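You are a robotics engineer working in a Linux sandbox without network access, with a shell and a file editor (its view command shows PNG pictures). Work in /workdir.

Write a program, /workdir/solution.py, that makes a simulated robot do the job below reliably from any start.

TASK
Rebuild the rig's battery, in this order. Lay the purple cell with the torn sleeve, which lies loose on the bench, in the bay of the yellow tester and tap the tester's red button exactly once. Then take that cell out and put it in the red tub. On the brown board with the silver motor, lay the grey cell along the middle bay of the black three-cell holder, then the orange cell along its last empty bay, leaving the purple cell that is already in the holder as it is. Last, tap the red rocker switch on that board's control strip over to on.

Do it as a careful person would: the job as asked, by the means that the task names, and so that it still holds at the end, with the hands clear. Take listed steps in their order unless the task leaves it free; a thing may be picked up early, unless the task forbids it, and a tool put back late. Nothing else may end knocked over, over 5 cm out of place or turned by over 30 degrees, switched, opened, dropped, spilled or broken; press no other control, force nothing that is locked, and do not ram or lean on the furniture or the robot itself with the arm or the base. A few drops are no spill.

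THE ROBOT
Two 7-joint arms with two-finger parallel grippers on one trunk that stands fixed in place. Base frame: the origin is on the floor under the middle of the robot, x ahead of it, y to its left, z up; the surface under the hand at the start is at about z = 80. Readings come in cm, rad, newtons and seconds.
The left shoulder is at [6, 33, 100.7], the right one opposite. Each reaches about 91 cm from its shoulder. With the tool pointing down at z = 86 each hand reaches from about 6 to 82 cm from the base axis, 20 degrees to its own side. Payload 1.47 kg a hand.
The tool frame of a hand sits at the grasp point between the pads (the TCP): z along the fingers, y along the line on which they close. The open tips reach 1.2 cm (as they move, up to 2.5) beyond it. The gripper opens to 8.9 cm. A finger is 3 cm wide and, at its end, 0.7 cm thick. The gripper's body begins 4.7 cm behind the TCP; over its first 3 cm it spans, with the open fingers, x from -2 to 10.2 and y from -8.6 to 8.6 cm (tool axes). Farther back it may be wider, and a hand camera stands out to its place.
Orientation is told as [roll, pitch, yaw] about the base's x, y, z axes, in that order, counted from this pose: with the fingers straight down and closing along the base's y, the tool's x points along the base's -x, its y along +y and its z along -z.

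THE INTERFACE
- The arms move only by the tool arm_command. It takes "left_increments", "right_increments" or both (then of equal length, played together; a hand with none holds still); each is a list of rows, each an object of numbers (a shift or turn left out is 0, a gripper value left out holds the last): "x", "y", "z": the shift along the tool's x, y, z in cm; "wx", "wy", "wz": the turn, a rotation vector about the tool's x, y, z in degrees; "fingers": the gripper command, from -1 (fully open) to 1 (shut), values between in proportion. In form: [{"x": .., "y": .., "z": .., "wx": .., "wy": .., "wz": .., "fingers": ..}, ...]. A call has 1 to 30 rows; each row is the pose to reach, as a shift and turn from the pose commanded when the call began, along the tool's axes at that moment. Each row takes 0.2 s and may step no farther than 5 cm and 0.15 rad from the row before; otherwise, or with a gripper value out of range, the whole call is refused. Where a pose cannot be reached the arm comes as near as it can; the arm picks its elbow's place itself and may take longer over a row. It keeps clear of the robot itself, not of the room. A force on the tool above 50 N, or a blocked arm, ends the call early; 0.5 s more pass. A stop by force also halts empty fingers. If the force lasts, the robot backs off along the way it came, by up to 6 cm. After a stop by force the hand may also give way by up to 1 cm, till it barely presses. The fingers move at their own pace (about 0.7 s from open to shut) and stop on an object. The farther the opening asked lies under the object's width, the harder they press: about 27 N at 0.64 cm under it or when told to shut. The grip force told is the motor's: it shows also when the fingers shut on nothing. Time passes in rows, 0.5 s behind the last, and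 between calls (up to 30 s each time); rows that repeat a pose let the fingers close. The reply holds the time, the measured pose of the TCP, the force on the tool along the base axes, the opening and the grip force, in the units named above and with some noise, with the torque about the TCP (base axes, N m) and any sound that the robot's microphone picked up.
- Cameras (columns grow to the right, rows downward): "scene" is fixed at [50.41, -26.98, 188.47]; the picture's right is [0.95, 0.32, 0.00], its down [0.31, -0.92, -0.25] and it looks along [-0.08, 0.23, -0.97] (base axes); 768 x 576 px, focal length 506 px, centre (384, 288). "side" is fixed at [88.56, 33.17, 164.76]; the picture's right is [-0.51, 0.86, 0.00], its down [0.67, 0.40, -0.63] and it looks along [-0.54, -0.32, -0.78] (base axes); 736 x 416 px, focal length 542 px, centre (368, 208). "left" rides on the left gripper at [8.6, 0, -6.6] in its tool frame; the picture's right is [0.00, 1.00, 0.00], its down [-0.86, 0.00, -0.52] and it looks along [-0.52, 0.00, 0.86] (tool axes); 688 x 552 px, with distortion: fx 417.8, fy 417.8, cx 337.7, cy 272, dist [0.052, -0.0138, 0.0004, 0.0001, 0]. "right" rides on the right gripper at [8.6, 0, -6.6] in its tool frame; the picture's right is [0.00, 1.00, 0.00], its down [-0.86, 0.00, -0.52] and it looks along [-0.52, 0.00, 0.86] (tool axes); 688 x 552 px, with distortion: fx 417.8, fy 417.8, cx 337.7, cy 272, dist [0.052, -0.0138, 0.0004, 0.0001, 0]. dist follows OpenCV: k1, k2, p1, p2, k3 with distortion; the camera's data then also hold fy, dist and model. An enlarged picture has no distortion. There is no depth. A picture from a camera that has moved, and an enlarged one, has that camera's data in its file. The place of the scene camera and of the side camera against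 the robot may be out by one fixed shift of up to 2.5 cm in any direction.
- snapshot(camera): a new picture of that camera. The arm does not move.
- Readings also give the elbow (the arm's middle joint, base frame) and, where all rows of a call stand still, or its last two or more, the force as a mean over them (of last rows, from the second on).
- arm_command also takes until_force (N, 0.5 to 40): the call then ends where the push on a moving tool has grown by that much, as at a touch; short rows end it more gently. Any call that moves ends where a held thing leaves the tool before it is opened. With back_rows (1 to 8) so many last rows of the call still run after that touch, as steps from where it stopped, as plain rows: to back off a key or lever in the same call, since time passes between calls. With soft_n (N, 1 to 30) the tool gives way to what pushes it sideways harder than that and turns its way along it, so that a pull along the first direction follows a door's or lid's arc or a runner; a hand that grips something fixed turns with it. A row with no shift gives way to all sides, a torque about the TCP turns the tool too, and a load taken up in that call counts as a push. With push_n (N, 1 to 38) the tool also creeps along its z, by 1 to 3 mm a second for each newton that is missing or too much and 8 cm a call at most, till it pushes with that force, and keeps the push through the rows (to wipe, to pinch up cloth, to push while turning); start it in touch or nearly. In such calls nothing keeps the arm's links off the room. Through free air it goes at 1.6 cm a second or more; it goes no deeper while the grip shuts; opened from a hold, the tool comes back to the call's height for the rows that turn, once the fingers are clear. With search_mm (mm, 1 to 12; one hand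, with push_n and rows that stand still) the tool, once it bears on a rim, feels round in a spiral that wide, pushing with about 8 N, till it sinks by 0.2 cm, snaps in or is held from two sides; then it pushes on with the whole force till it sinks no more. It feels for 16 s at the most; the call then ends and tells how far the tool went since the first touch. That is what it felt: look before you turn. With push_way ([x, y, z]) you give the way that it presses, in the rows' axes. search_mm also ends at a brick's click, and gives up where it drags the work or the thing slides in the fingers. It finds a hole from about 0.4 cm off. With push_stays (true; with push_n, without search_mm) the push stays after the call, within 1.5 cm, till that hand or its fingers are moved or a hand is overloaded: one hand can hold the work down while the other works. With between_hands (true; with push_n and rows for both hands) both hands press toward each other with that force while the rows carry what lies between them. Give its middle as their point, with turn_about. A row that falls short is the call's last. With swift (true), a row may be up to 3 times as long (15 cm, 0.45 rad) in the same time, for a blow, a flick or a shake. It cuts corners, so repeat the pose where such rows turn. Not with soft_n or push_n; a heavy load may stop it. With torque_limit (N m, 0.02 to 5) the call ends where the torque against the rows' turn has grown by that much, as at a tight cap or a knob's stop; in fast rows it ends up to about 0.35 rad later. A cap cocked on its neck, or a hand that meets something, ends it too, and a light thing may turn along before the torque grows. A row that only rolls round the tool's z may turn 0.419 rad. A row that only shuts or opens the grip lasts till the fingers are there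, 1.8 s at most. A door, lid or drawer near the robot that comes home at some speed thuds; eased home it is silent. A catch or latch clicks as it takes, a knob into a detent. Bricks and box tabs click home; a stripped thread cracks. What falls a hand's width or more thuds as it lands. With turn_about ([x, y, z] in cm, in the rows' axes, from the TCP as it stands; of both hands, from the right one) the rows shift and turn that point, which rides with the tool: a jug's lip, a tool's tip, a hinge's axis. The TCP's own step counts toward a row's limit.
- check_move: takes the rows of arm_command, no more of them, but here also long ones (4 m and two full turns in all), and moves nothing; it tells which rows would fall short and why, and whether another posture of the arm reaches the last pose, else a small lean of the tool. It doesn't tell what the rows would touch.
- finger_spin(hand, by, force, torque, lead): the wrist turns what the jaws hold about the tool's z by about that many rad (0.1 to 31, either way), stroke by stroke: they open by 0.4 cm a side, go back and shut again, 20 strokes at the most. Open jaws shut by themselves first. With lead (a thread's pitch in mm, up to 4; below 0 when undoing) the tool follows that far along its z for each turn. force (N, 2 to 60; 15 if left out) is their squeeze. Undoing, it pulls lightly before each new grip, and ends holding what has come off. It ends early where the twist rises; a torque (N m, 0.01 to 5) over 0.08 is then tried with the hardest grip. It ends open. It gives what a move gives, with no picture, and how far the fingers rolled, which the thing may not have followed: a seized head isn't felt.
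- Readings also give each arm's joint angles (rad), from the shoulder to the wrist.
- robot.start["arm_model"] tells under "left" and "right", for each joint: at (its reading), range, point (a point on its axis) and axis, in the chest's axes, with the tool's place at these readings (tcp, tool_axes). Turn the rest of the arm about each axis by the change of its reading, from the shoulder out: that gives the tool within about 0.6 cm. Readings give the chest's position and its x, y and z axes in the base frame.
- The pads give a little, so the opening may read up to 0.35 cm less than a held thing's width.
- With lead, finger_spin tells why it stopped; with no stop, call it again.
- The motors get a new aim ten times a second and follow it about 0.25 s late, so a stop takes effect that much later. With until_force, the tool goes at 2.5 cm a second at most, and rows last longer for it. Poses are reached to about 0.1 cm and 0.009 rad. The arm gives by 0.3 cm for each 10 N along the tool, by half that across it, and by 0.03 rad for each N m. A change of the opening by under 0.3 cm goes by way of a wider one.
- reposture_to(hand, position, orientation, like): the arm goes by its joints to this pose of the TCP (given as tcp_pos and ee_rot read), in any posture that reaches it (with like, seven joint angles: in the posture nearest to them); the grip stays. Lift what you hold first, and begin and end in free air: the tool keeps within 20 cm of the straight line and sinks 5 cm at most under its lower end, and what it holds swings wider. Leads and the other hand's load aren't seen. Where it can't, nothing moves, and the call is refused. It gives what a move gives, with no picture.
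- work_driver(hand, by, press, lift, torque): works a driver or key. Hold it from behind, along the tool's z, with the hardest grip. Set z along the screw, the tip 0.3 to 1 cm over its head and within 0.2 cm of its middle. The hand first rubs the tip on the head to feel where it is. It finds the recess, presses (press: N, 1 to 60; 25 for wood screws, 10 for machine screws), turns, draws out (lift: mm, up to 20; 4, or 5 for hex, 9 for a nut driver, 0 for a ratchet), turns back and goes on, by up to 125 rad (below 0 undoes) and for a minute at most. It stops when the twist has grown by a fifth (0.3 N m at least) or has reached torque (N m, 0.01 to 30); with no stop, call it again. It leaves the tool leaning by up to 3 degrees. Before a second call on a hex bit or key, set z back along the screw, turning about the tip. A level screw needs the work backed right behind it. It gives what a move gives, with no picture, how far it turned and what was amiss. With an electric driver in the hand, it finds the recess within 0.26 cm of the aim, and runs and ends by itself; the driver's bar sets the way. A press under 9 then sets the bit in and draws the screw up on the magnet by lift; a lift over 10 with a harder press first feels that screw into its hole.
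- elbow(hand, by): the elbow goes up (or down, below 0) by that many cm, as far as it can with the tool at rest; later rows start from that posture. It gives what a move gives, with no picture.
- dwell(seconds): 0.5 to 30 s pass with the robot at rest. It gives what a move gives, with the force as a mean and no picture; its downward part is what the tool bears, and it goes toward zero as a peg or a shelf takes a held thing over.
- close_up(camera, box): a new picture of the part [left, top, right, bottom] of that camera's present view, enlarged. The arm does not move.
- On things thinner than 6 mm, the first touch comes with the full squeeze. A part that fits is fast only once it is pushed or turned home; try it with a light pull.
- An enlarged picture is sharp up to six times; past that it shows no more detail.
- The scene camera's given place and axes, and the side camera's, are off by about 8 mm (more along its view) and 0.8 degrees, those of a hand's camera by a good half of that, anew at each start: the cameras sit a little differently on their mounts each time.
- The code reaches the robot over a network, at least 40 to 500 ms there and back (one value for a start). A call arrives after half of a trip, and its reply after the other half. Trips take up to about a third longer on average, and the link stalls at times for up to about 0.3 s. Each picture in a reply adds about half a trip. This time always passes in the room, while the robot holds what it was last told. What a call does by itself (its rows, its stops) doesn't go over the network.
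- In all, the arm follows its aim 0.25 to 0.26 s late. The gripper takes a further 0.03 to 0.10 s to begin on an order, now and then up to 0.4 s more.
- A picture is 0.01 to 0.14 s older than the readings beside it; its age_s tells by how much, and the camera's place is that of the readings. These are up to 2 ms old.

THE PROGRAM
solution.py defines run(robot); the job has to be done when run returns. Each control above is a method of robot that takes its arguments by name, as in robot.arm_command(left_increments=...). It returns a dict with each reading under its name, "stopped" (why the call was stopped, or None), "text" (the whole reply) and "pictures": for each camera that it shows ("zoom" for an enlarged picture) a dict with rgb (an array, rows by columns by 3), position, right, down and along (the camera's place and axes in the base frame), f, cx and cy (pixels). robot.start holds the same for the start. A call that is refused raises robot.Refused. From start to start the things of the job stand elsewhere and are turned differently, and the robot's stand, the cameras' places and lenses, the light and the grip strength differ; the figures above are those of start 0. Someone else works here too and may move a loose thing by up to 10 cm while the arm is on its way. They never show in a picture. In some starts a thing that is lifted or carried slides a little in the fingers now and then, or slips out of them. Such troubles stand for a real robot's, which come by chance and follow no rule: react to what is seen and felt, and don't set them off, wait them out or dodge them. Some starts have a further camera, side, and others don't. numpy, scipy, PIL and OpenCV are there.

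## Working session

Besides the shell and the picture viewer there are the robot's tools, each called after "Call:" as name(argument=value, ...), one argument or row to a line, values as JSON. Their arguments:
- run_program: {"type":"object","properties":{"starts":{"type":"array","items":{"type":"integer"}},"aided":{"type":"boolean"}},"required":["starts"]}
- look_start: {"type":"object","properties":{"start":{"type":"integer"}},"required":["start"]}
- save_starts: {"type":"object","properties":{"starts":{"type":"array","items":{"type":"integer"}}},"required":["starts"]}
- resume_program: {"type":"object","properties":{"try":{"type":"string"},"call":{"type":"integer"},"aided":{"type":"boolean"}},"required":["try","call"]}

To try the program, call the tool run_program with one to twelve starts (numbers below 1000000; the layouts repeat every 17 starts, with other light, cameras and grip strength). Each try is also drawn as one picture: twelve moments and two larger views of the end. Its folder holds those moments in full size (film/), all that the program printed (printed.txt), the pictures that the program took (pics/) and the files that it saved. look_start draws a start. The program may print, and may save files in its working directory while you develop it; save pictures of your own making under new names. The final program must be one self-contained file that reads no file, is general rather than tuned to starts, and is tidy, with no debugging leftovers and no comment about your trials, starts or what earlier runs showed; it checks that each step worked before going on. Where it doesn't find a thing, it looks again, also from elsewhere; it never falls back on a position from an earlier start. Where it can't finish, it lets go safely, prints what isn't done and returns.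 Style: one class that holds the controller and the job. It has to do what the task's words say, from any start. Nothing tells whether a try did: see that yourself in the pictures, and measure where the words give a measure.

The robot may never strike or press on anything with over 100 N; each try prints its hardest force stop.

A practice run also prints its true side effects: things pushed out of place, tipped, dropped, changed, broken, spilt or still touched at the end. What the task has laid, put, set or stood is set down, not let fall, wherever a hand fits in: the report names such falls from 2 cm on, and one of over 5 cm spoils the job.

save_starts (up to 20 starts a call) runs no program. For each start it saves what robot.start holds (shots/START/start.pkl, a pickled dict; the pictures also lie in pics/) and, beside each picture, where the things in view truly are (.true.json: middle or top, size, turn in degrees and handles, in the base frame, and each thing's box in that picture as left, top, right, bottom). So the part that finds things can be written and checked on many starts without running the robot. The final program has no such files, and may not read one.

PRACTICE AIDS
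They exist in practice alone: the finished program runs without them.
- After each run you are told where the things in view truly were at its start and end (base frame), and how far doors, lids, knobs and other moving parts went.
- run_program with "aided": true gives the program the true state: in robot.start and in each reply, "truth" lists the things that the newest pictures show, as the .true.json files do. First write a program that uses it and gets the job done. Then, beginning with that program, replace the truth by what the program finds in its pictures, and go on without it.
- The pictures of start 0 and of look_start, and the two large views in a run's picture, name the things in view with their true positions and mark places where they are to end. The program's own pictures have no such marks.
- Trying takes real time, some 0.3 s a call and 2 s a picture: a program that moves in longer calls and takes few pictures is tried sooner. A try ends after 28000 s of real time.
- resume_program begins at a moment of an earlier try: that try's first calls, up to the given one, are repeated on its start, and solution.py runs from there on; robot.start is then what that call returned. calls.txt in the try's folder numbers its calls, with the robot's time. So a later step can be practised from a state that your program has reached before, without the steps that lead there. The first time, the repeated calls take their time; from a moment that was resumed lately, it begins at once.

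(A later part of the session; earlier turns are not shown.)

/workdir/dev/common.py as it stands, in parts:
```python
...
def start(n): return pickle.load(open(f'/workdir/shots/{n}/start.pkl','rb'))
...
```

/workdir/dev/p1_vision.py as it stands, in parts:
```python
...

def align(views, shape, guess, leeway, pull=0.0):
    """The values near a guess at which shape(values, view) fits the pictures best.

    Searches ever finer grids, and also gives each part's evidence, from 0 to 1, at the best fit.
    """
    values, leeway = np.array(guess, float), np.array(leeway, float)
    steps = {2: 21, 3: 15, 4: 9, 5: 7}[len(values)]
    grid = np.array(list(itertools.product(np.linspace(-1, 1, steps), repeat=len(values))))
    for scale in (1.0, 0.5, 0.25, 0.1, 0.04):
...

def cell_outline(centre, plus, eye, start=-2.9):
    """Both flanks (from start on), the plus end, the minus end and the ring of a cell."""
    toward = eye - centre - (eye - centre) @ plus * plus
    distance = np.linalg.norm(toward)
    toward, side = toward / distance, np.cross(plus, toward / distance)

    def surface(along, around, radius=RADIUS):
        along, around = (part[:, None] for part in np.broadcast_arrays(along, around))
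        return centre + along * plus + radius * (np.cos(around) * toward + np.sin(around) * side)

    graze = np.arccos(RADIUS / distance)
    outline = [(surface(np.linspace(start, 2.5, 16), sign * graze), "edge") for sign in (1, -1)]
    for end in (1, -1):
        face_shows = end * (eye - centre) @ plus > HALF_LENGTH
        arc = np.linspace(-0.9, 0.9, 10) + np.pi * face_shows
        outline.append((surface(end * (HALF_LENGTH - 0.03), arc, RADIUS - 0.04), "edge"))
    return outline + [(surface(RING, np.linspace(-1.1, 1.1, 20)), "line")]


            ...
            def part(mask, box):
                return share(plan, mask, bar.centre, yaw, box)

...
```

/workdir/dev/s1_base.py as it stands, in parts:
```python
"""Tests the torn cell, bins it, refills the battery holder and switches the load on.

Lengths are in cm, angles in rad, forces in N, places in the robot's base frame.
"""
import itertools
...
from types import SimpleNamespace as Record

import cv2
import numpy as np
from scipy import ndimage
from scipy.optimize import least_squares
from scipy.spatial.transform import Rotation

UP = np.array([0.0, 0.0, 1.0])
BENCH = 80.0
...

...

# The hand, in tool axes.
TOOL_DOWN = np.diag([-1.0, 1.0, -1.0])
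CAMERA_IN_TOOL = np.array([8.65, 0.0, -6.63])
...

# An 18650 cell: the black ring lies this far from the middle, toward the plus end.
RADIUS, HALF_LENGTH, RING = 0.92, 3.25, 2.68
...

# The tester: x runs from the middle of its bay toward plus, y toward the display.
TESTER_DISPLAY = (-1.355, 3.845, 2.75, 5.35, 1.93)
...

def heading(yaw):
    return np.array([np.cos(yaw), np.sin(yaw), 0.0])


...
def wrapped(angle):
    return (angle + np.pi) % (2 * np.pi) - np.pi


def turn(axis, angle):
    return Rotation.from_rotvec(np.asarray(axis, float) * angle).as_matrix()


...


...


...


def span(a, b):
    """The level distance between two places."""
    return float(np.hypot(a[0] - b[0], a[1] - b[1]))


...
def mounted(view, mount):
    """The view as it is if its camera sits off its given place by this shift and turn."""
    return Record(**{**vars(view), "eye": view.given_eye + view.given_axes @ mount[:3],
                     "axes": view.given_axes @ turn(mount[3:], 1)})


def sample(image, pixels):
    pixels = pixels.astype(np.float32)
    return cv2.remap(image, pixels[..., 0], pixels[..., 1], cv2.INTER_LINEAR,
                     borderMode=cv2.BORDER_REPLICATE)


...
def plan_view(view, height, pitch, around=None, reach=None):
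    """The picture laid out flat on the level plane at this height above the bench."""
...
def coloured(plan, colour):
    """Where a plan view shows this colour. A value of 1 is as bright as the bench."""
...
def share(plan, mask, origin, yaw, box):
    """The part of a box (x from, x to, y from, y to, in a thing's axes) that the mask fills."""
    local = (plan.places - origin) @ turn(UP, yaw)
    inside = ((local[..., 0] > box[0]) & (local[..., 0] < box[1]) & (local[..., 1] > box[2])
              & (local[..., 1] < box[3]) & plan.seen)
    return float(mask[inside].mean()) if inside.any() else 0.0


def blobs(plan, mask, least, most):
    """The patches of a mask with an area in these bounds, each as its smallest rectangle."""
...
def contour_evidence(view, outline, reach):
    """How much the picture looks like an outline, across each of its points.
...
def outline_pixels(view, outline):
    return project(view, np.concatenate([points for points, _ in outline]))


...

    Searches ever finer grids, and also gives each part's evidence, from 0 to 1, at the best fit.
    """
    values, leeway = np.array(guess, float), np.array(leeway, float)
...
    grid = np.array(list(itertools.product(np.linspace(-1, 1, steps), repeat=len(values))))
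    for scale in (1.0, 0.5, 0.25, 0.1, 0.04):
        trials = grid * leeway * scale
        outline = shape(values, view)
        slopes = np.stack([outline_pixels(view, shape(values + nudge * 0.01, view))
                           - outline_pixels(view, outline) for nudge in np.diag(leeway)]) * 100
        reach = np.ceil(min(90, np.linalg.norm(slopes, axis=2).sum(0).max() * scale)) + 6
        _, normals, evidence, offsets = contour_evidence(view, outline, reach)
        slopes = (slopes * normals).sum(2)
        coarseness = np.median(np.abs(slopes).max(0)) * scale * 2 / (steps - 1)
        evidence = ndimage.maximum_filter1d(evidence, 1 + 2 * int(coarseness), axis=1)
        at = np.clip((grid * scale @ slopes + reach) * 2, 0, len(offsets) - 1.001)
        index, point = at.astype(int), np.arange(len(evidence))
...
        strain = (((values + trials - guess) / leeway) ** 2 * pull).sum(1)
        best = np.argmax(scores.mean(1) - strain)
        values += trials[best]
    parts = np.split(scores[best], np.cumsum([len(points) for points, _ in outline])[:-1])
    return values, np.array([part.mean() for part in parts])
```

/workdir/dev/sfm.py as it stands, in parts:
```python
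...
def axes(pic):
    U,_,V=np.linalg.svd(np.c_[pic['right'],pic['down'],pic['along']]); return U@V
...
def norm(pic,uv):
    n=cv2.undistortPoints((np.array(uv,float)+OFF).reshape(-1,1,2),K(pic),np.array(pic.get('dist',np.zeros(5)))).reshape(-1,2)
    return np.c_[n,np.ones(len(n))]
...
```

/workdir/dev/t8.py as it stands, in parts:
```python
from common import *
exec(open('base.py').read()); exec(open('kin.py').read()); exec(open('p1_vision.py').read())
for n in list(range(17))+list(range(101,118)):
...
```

View /workdir/dev/v.png

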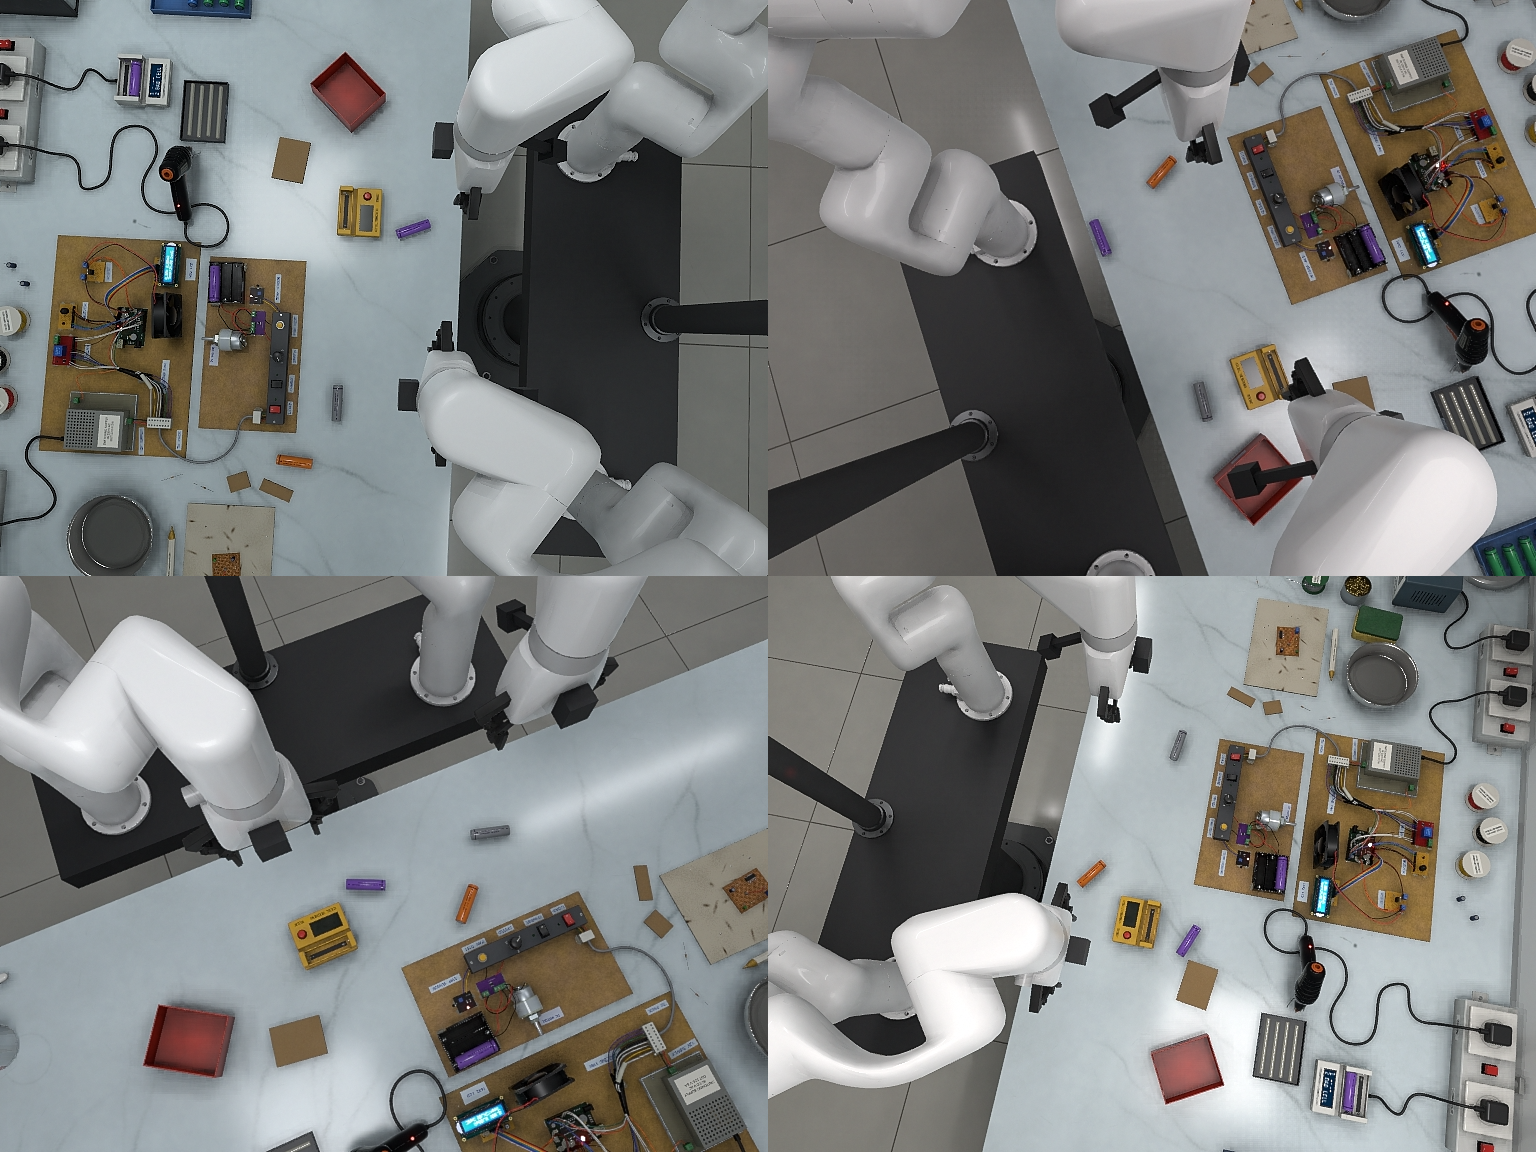

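```bash
cd /workdir/dev; python3 - <<'EOF'
s=open('p1_vision.py').read()
head_end=s.index('def heading(yaw):')
head='''"""Tests the torn cell, bins it, refills the battery holder and switches the load on.

Lengths are in cm, angles in rad, forces in N, places in the robot's base frame.
"""
import itertools
from functools import partial
from types import SimpleNamespace as Record

import cv2
import numpy as np
from scipy import ndimage
from scipy.optimize import least_squares
from scipy.spatial.transform import Rotation

UP = np.array([0.0, 0.0, 1.0])
BENCH = 80.0
WORK_AREA = (np.array([14.0, -72.0]), np.array([88.0, 58.0]))

# The arms: which way y points outward, and how far the wrist, behind the tool, reaches.
OUTWARD = {"left": 1, "right": -1}
WRIST, WRIST_REACH = 26.0, 71.0
CRUISE_HEIGHT, CARRY_HEIGHT, SURVEY_HEIGHT = BENCH + 10.0, BENCH + 7.9, BENCH + 28.0
# Places for a wide look, the first also for rest: x, y outward, and the side of the camera.
LOOKOUTS = ((34, 44, 1), (36, 12, 1), (40, 32, -1), (58, 22, 1), (40, 2, -1))

# The hand, in tool axes.
TOOL_DOWN = np.diag([-1.0, 1.0, -1.0])
CAMERA_IN_TOOL = np.array([8.65, 0.0, -6.63])
CAMERA_AXES = Rotation.from_euler("zy", [np.pi / 2, -0.543]).as_matrix()
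FULL_OPENING, GRASP_OPENING, PRESS_OPENING = 8.9, 3.2, 0.9
TIP, FINGER_HALF_WIDTH = 2.48, 1.5

# An 18650 cell: the black ring lies this far from the middle, toward the plus end.
RADIUS, HALF_LENGTH, RING = 0.92, 3.25, 2.68
# A cell is held toward its minus end and by the very fingertips, to clear a bay's walls.
GRIP_SHIFT, GRIP_DEPTH = 0.7, 2.26
# From the tool's point to the axis of a cell under the fingertips, at PRESS_OPENING.
PRESS_DEPTH = 3.16

# The tester: x runs from the middle of its bay toward plus, y toward the display.
TESTER_DISPLAY = (-1.355, 3.845, 2.75, 5.35, 1.93)
TESTER_STRIP = (-3.2, 3.2, -0.4, 0.4, 1.3)
TESTER_BUTTON = np.array([-2.94, 4.03, 2.55])
TESTER_SEAT = np.array([0.22, 0.0, 2.22])
TESTER_WALL = 2.1

# The board, from the cell in the holder: x toward its plus end, y toward the empty bays.
HOLDER_HEIGHT, BAY_PITCH, BAY_STAGGER = 1.4, 1.97, 0.48
BOARD_FRONT = 16.5
ROCKER_HINT = np.array([22.6, 11.9, 0.0])
ROCKER_HEIGHT = 2.55

TUB_LENGTH, TUB_WIDTH, TUB_HEIGHT = 11.0, 9.0, 4.0

# Hue in degrees, and the least saturation.
COLOURS = {"purple": (245, 300, 0.28), "orange": (12, 33, 0.62), "yellow": (34, 56, 0.6),
           "red": (-18, 14, 0.42), "brown": (22, 48, 0.3), "green": (62, 165, 0.25)}


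'''
a=s.index('def cell_outline(')
open('s1_base.py','w').write(head+s[head_end:a])
EOF
cat > s2_see.py <<'EOF'
def cell_outline(centre, plus, eye):
    """Both flanks, the plus end, the minus end and the ring of a cell."""
    toward = eye - centre - (eye - centre) @ plus * plus
    distance = np.linalg.norm(toward)
    toward, side = toward / distance, np.cross(plus, toward / distance)

    def surface(along, around, radius=RADIUS):
        along, around = (part[:, None] for part in np.broadcast_arrays(along, around))
        return centre + along * plus + radius * (np.cos(around) * toward + np.sin(around) * side)

    graze = np.arccos(RADIUS / distance)
    outline = [(surface(np.linspace(-2.9, 2.5, 16), sign * graze), "edge") for sign in (1, -1)]
    for end in (1, -1):
        face_shows = end * (eye - centre) @ plus > HALF_LENGTH
        arc = np.linspace(-0.9, 0.9, 10) + np.pi * face_shows
        outline.append((surface(end * (HALF_LENGTH - 0.03), arc, RADIUS - 0.04), "edge"))
    return outline + [(surface(RING, np.linspace(-1.1, 1.1, 20)), "line")]


def fit_cell(view, centre, yaws, slack):
    """A level cell near this place and one of these yaws, which point to its plus end."""
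    def shape(values, view):
        return cell_outline(np.array([*values[:2], centre[2]]), heading(values[2]), view.eye)

    fits = [align(view, shape, [*centre[:2], yaw], [slack, slack, 0.2 * slack]) for yaw in yaws]
    values, parts = max(fits, key=lambda fit: fit[1].mean() + fit[1][4] / 4)
    near = view.focal / np.linalg.norm(centre - view.eye) > 14
    sound = min(parts[:4].mean(), parts[4]) > 0.42 if near else parts[:4].mean() > 0.36
    return Record(centre=np.array([*values[:2], centre[2]]), yaw=wrapped(values[2]), sound=sound,
                  score=parts.mean() + parts[4] / 2, parts=parts)


def cell_candidates(plan, colour):
    """Places where a plan view shows a cell-sized bar of this colour, the likeliest first."""
    mask = coloured(plan, colour).astype(np.float32)
    half = int(5 / plan.pitch)
    x, y = np.mgrid[-half:half + 1, -half:half + 1] * plan.pitch
    yaws = np.arange(0, np.pi, np.pi / 24)
    scores = []
    for yaw in yaws:
        along = np.abs(x * np.cos(yaw) + y * np.sin(yaw))
        across = np.abs(y * np.cos(yaw) - x * np.sin(yaw))
        zones = [(along < 3.1) & (across < 0.8), (along < 3.3) & (np.abs(across - 1.75) < 0.4),
                 (np.abs(along - 4.3) < 0.4) & (across < 1.0)]
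        kernel = sum(weight * zone / zone.sum() for weight, zone in zip((1, -0.7, -0.5), zones))
        scores.append(cv2.filter2D(mask, -1, kernel.astype(np.float32)))
    score, which = np.max(scores, axis=0), np.argmax(scores, axis=0)
    for _ in range(5):
        at = np.unravel_index(score.argmax(), score.shape)
        if score[at] < 0.36:
            return
        yield Record(centre=plan.places[at], yaw=yaws[which[at]], fill=float(score[at]))
        score[np.linalg.norm(plan.places - plan.places[at], axis=2) < 3] = 0


def see_loose_cells(colour, view, near=None, reach=None):
    """Cells of this colour that lie on the bare bench."""
    plan = plan_view(view, RADIUS, 0.16, near, reach)
    bench = coloured(plan, "bench") | coloured(plan, "grey")
    for bar in cell_candidates(plan, colour):
        flanks = [share(plan, bench, bar.centre, bar.yaw, (-4, 4, *side))
                  for side in ((1.5, 2.6), (-2.6, -1.5))]
        if max(flanks) > 0.8:
            cell = fit_cell(view, bar.centre, (bar.yaw, bar.yaw + np.pi), 0.8)
            filled = share(plan, coloured(plan, colour), cell.centre, cell.yaw, (-2.6, 2.6, -0.6, 0.6))
            if cell.sound and filled > 0.45:
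                cell.score += bar.fill + min(flanks)
                yield cell


def see_holders(view, near=None, reach=None):
    """The purple cell at the back of the black holder, with its other bays on the left of it."""
    plan = plan_view(view, HOLDER_HEIGHT, 0.16, near, reach)
    bench, brown = coloured(plan, "bench"), coloured(plan, "brown")
    for bar in cell_candidates(plan, "purple"):
        for yaw in (bar.yaw, bar.yaw + np.pi):
            board, bay, beside = (share(plan, mask, bar.centre, yaw, box) for mask, box in (
                (brown, (-4.5, 4.5, 6.0, 8.0)), (brown, (-3, 3, 1.3, 2.6)),
                (bench, (-3, 3, 5.5, 7.0))))
            if board > 0.25 and bay < 0.15 and beside < 0.3:
                cell = fit_cell(view, bar.centre, (yaw,), 0.6)
                if cell.sound:
                    cell.score += bar.fill + board
                    yield cell


def see_held_cell(view, way):
    """The cell between the fingers, from a view in tool axes. way is the sign of its plus end's x."""
    def plus(pitch):
        return np.array([way * np.cos(pitch), 0.0, np.sin(pitch)])

    def shape(values, view):
        return cell_outline(np.array([values[0], 0.0, values[1]]), plus(values[2]), view.eye)

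    fits = [align(view, shape, [way * GRIP_SHIFT + slide, GRIP_DEPTH, 0.0], [0.6, 0.4, 0.16], 0.01)
            for slide in (0.0, -1.0, 1.0)]
    values, parts = max(fits, key=lambda fit: fit[1].mean())
    return Record(centre=np.array([values[0], 0.0, values[1]]), plus=plus(values[2]),
                  pitch=values[2], score=parts.mean(), parts=parts)


def rectangle(x0, x1, y0, y1, z):
    corners = np.array([[x0, y0, z], [x1, y0, z], [x1, y1, z], [x0, y1, z], [x0, y0, z]])
    return [a + np.linspace(0.08, 0.92, 14)[:, None] * (b - a) for a, b in zip(corners, corners[1:])]


def tester_at(values):
    """The tester at x, y and yaw, and perhaps a height above the bench."""
    return Record(centre=np.array([*values[:2], BENCH + sum(values[3:])]), yaw=values[2])


def tester_outline(values, view=None, with_bay=True):
    sides = rectangle(*TESTER_DISPLAY) + (rectangle(*TESTER_STRIP) if with_bay else [])
    return [(on(tester_at(values), side), "edge") for side in sides]


def see_testers(view, near=None, reach=None):
    """The yellow tester, known by its red button, its case and its display."""
    plan = plan_view(view, TESTER_DISPLAY[4] + 0.2, 0.12, near, reach)
    yellow = coloured(plan, "yellow").astype(np.float32)
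    zones = ((0.7, (-4.2, 4.2, 2.4, 6.4)), (0.3, (-4.2, 4.2, -1.1, 1.6)), (-1, (-1.0, 3.5, 3.1, 5.0)))
    yaws = np.radians(np.arange(0, 360, 3))
    for button in blobs(plan, coloured(plan, "red"), 0.4, 3.0):
        scores = 0
        for weight, box in zones:
            points = np.concatenate(rectangle(*box, 0)) - TESTER_BUTTON * [1, 1, 0]
            turned = np.stack([points @ turn(UP, yaw).T for yaw in yaws]) + button.centre
            at = (turned - plan.places[0, 0])[..., 1::-1] / plan.pitch
            scores = scores + weight * sample(yellow, at).mean(1)
        if scores.max() > 0.45:
            yaw = yaws[scores.argmax()]
            origin = button.centre - turn(UP, yaw) @ TESTER_BUTTON
            values, parts = align(view, partial(tester_outline, with_bay=False),
                                  [*origin[:2], yaw], [0.6, 0.6, 0.14])
            if parts.mean() > 0.5:
                yield Record(**vars(tester_at(values)), score=parts.mean() + scores.max())


def read_display(view, tester):
    """How much of the tester's display is lit, and how much of its result field has digits."""
    plan = plan_view(view, TESTER_DISPLAY[4], 0.03, tester.centre, 7.0)
    lit = coloured(plan, "green") & (plan.value > 0.45)
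    return (share(plan, lit, tester.centre, tester.yaw, (-1.0, 3.5, 3.1, 5.0)),
            share(plan, ~lit, tester.centre, tester.yaw, (1.9, 3.4, 4.15, 4.95)))


def see_tubs(view, near=None, reach=None):
    plan = plan_view(view, TUB_HEIGHT, 0.2, near, reach)
    red = ndimage.binary_closing(coloured(plan, "red"), iterations=2)
    for tub in blobs(plan, red, 35, 200):
        misfit = abs(tub.length - TUB_LENGTH) + abs(tub.width - TUB_WIDTH)
        if tub.length > TUB_LENGTH - 1.5 and tub.width > TUB_WIDTH - 1.5 and misfit < 8:
            yield Record(centre=tub.centre, yaw=tub.yaw, score=2 - misfit / 8)


def see_rockers(view, near, reach):
    """The red rocker in its dark strip; yaw runs from one of its sides to the other."""
    plan = plan_view(view, ROCKER_HEIGHT, 0.06, near, reach)
    dark = (plan.saturation < 0.35) & (plan.value < 0.62)
    red = ndimage.binary_opening(ndimage.binary_fill_holes(coloured(plan, "red")), iterations=3)
    for blob in blobs(plan, red, 1.2, 4.5):
        strip = min(share(plan, dark, blob.centre, blob.yaw, (-0.9, 0.9, *side))
                    for side in ((1.0, 1.5), (-1.5, -1.0)))
        if blob.whole and 1.5 < blob.length < 2.9 and 0.85 < blob.width < 1.8 and strip > 0.5:
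            yield Record(centre=blob.centre, yaw=blob.yaw, score=strip)


def lamp_is_lit(view, rocker):
    """Whether the green lamp beside the rocker shines."""
    plan = plan_view(view, ROCKER_HEIGHT - 0.3, 0.03, rocker.centre, 2.6)
    return (coloured(plan, "green") & (plan.value > 0.7)).sum() * plan.pitch ** 2 > 0.03


def camera_mount(views, testers):
    """How a hand camera sits off its given place, from several views of the empty tester.

    Also gives the tester's place and the share of its edge points that agree with the result.
    """
    marks = []
    for view, tester in zip(views, testers):
        values, _ = align(view, tester_outline, [*tester.centre[:2], tester.yaw, 0.0],
                          [0.5, 0.5, 0.05, 1.0])
        pixels, normals, evidence, offsets = contour_evidence(view, tester_outline(values), 5)
        weights = np.maximum(evidence - 0.8 * evidence.max(1, keepdims=True), 0) + 1e-9
        found = pixels + normals * (weights @ offsets / weights.sum(1))[:, None]
        marks.append((found, normals, evidence.max(1) > 0.5))

    def misses(values):
        outline = tester_outline(values[6:])
        return np.concatenate([
            ((outline_pixels(mounted(view, values[:6]), outline) - found) * normals).sum(1)[clear]
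            for view, (found, normals, clear) in zip(views, marks)])

    def cost(values, tolerance):
        miss = misses(values) / tolerance
        return np.concatenate([np.sign(miss) * np.sqrt(np.log1p(miss ** 2)) * tolerance,
                               values[:3] / 0.35, values[3:6] / 0.005, values[9:] / 0.04])

    values = np.r_[np.zeros(6), testers[0].centre[:2], testers[0].yaw, 0.0]
    for tolerance in (8.0, 2.0, 0.8):
        values = least_squares(cost, values, x_scale="jac", args=(tolerance,)).x
    return values[:6], tester_at(values[6:9]), float(np.mean(np.abs(misses(values)) < 1.2))


def make_view(picture, white):
    """A picture with the bench as its white, and its camera's data."""
    u, _, vt = np.linalg.svd(np.column_stack([picture[key] for key in ("right", "down", "along")]))
    rgb = picture["rgb"].astype(np.float32) / white
    eye = np.array(picture["position"], float)
    return Record(rgb=rgb, log=np.log(rgb + 0.2), eye=eye, axes=u @ vt, given_eye=eye,
                  given_axes=u @ vt, focal=picture["f"], dist=picture.get("dist", np.zeros(5)),
                  centre=np.array([picture["cx"], picture["cy"]]) - 0.5)


def bench_white(picture):
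    pixels = picture["rgb"].reshape(-1, 3).astype(np.float32)
    brightest = pixels.max(1)
    plain = pixels[(np.ptp(pixels, axis=1) < 0.3 * brightest) & (brightest > 70)]
    return np.median(plain, axis=0)


EOF
python3 - <<'EOF'
s=open('s1_base.py').read()
a=s.index('def align(views'); 
s=s[:a]+'''def align(view, shape, guess, leeway, pull=0.0):
    """The values near a guess at which the outline shape(values, view) fits the picture best.

    Searches ever finer grids, and also gives each part's evidence, from 0 to 1, at the best fit.
    """
    values, leeway = np.array(guess, float), np.array(leeway, float)
    steps = 15 if len(values) < 4 else 9
    grid = np.array(list(itertools.product(np.linspace(-1, 1, steps), repeat=len(values))))
    for scale in (1.0, 0.5, 0.25, 0.1, 0.04):
        trials = grid * leeway * scale
        outline = shape(values, view)
        slopes = np.stack([outline_pixels(view, shape(values + nudge * 0.01, view))
                           - outline_pixels(view, outline) for nudge in np.diag(leeway)]) * 100
        reach = np.ceil(min(90, np.linalg.norm(slopes, axis=2).sum(0).max() * scale)) + 6
        _, normals, evidence, offsets = contour_evidence(view, outline, reach)
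        slopes = (slopes * normals).sum(2)
        coarseness = np.median(np.abs(slopes).max(0)) * scale * 2 / (steps - 1)
        evidence = ndimage.maximum_filter1d(evidence, 1 + 2 * int(coarseness), axis=1)
        at = np.clip((grid * scale @ slopes + reach) * 2, 0, len(offsets) - 1.001)
        index, point = at.astype(int), np.arange(len(evidence))
        scores = evidence[point, index] * (1 - at + index) + evidence[point, index + 1] * (at - index)
        strain = (((values + trials - guess) / leeway) ** 2 * pull).sum(1)
        best = np.argmax(scores.mean(1) - strain)
        values += trials[best]
    parts = np.split(scores[best], np.cumsum([len(points) for points, _ in outline])[:-1])
    return values, np.array([part.mean() for part in parts])


'''
s=s.replace('''def span(a, b):''','''def twist(start, end):
    """The rotation vector from one set of axes to another, in the first."""
    return Rotation.from_matrix(start.T @ end).as_rotvec()


def at_height(place, height):
    return np.array([place[0], place[1], height])


def on(thing, points):
    """Points given in a thing's own axes, in the base frame."""
    return np.asarray(points) @ turn(UP, thing.yaw).T + thing.centre


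def span(a, b):''')
open('s1_base.py','w').write(s)
exec(s); print(CAMERA_AXES.round(3))
EOF
```

```text
[[ 0.    -0.856 -0.517]
 [ 1.     0.     0.   ]
 [ 0.    -0.517  0.856]]
```

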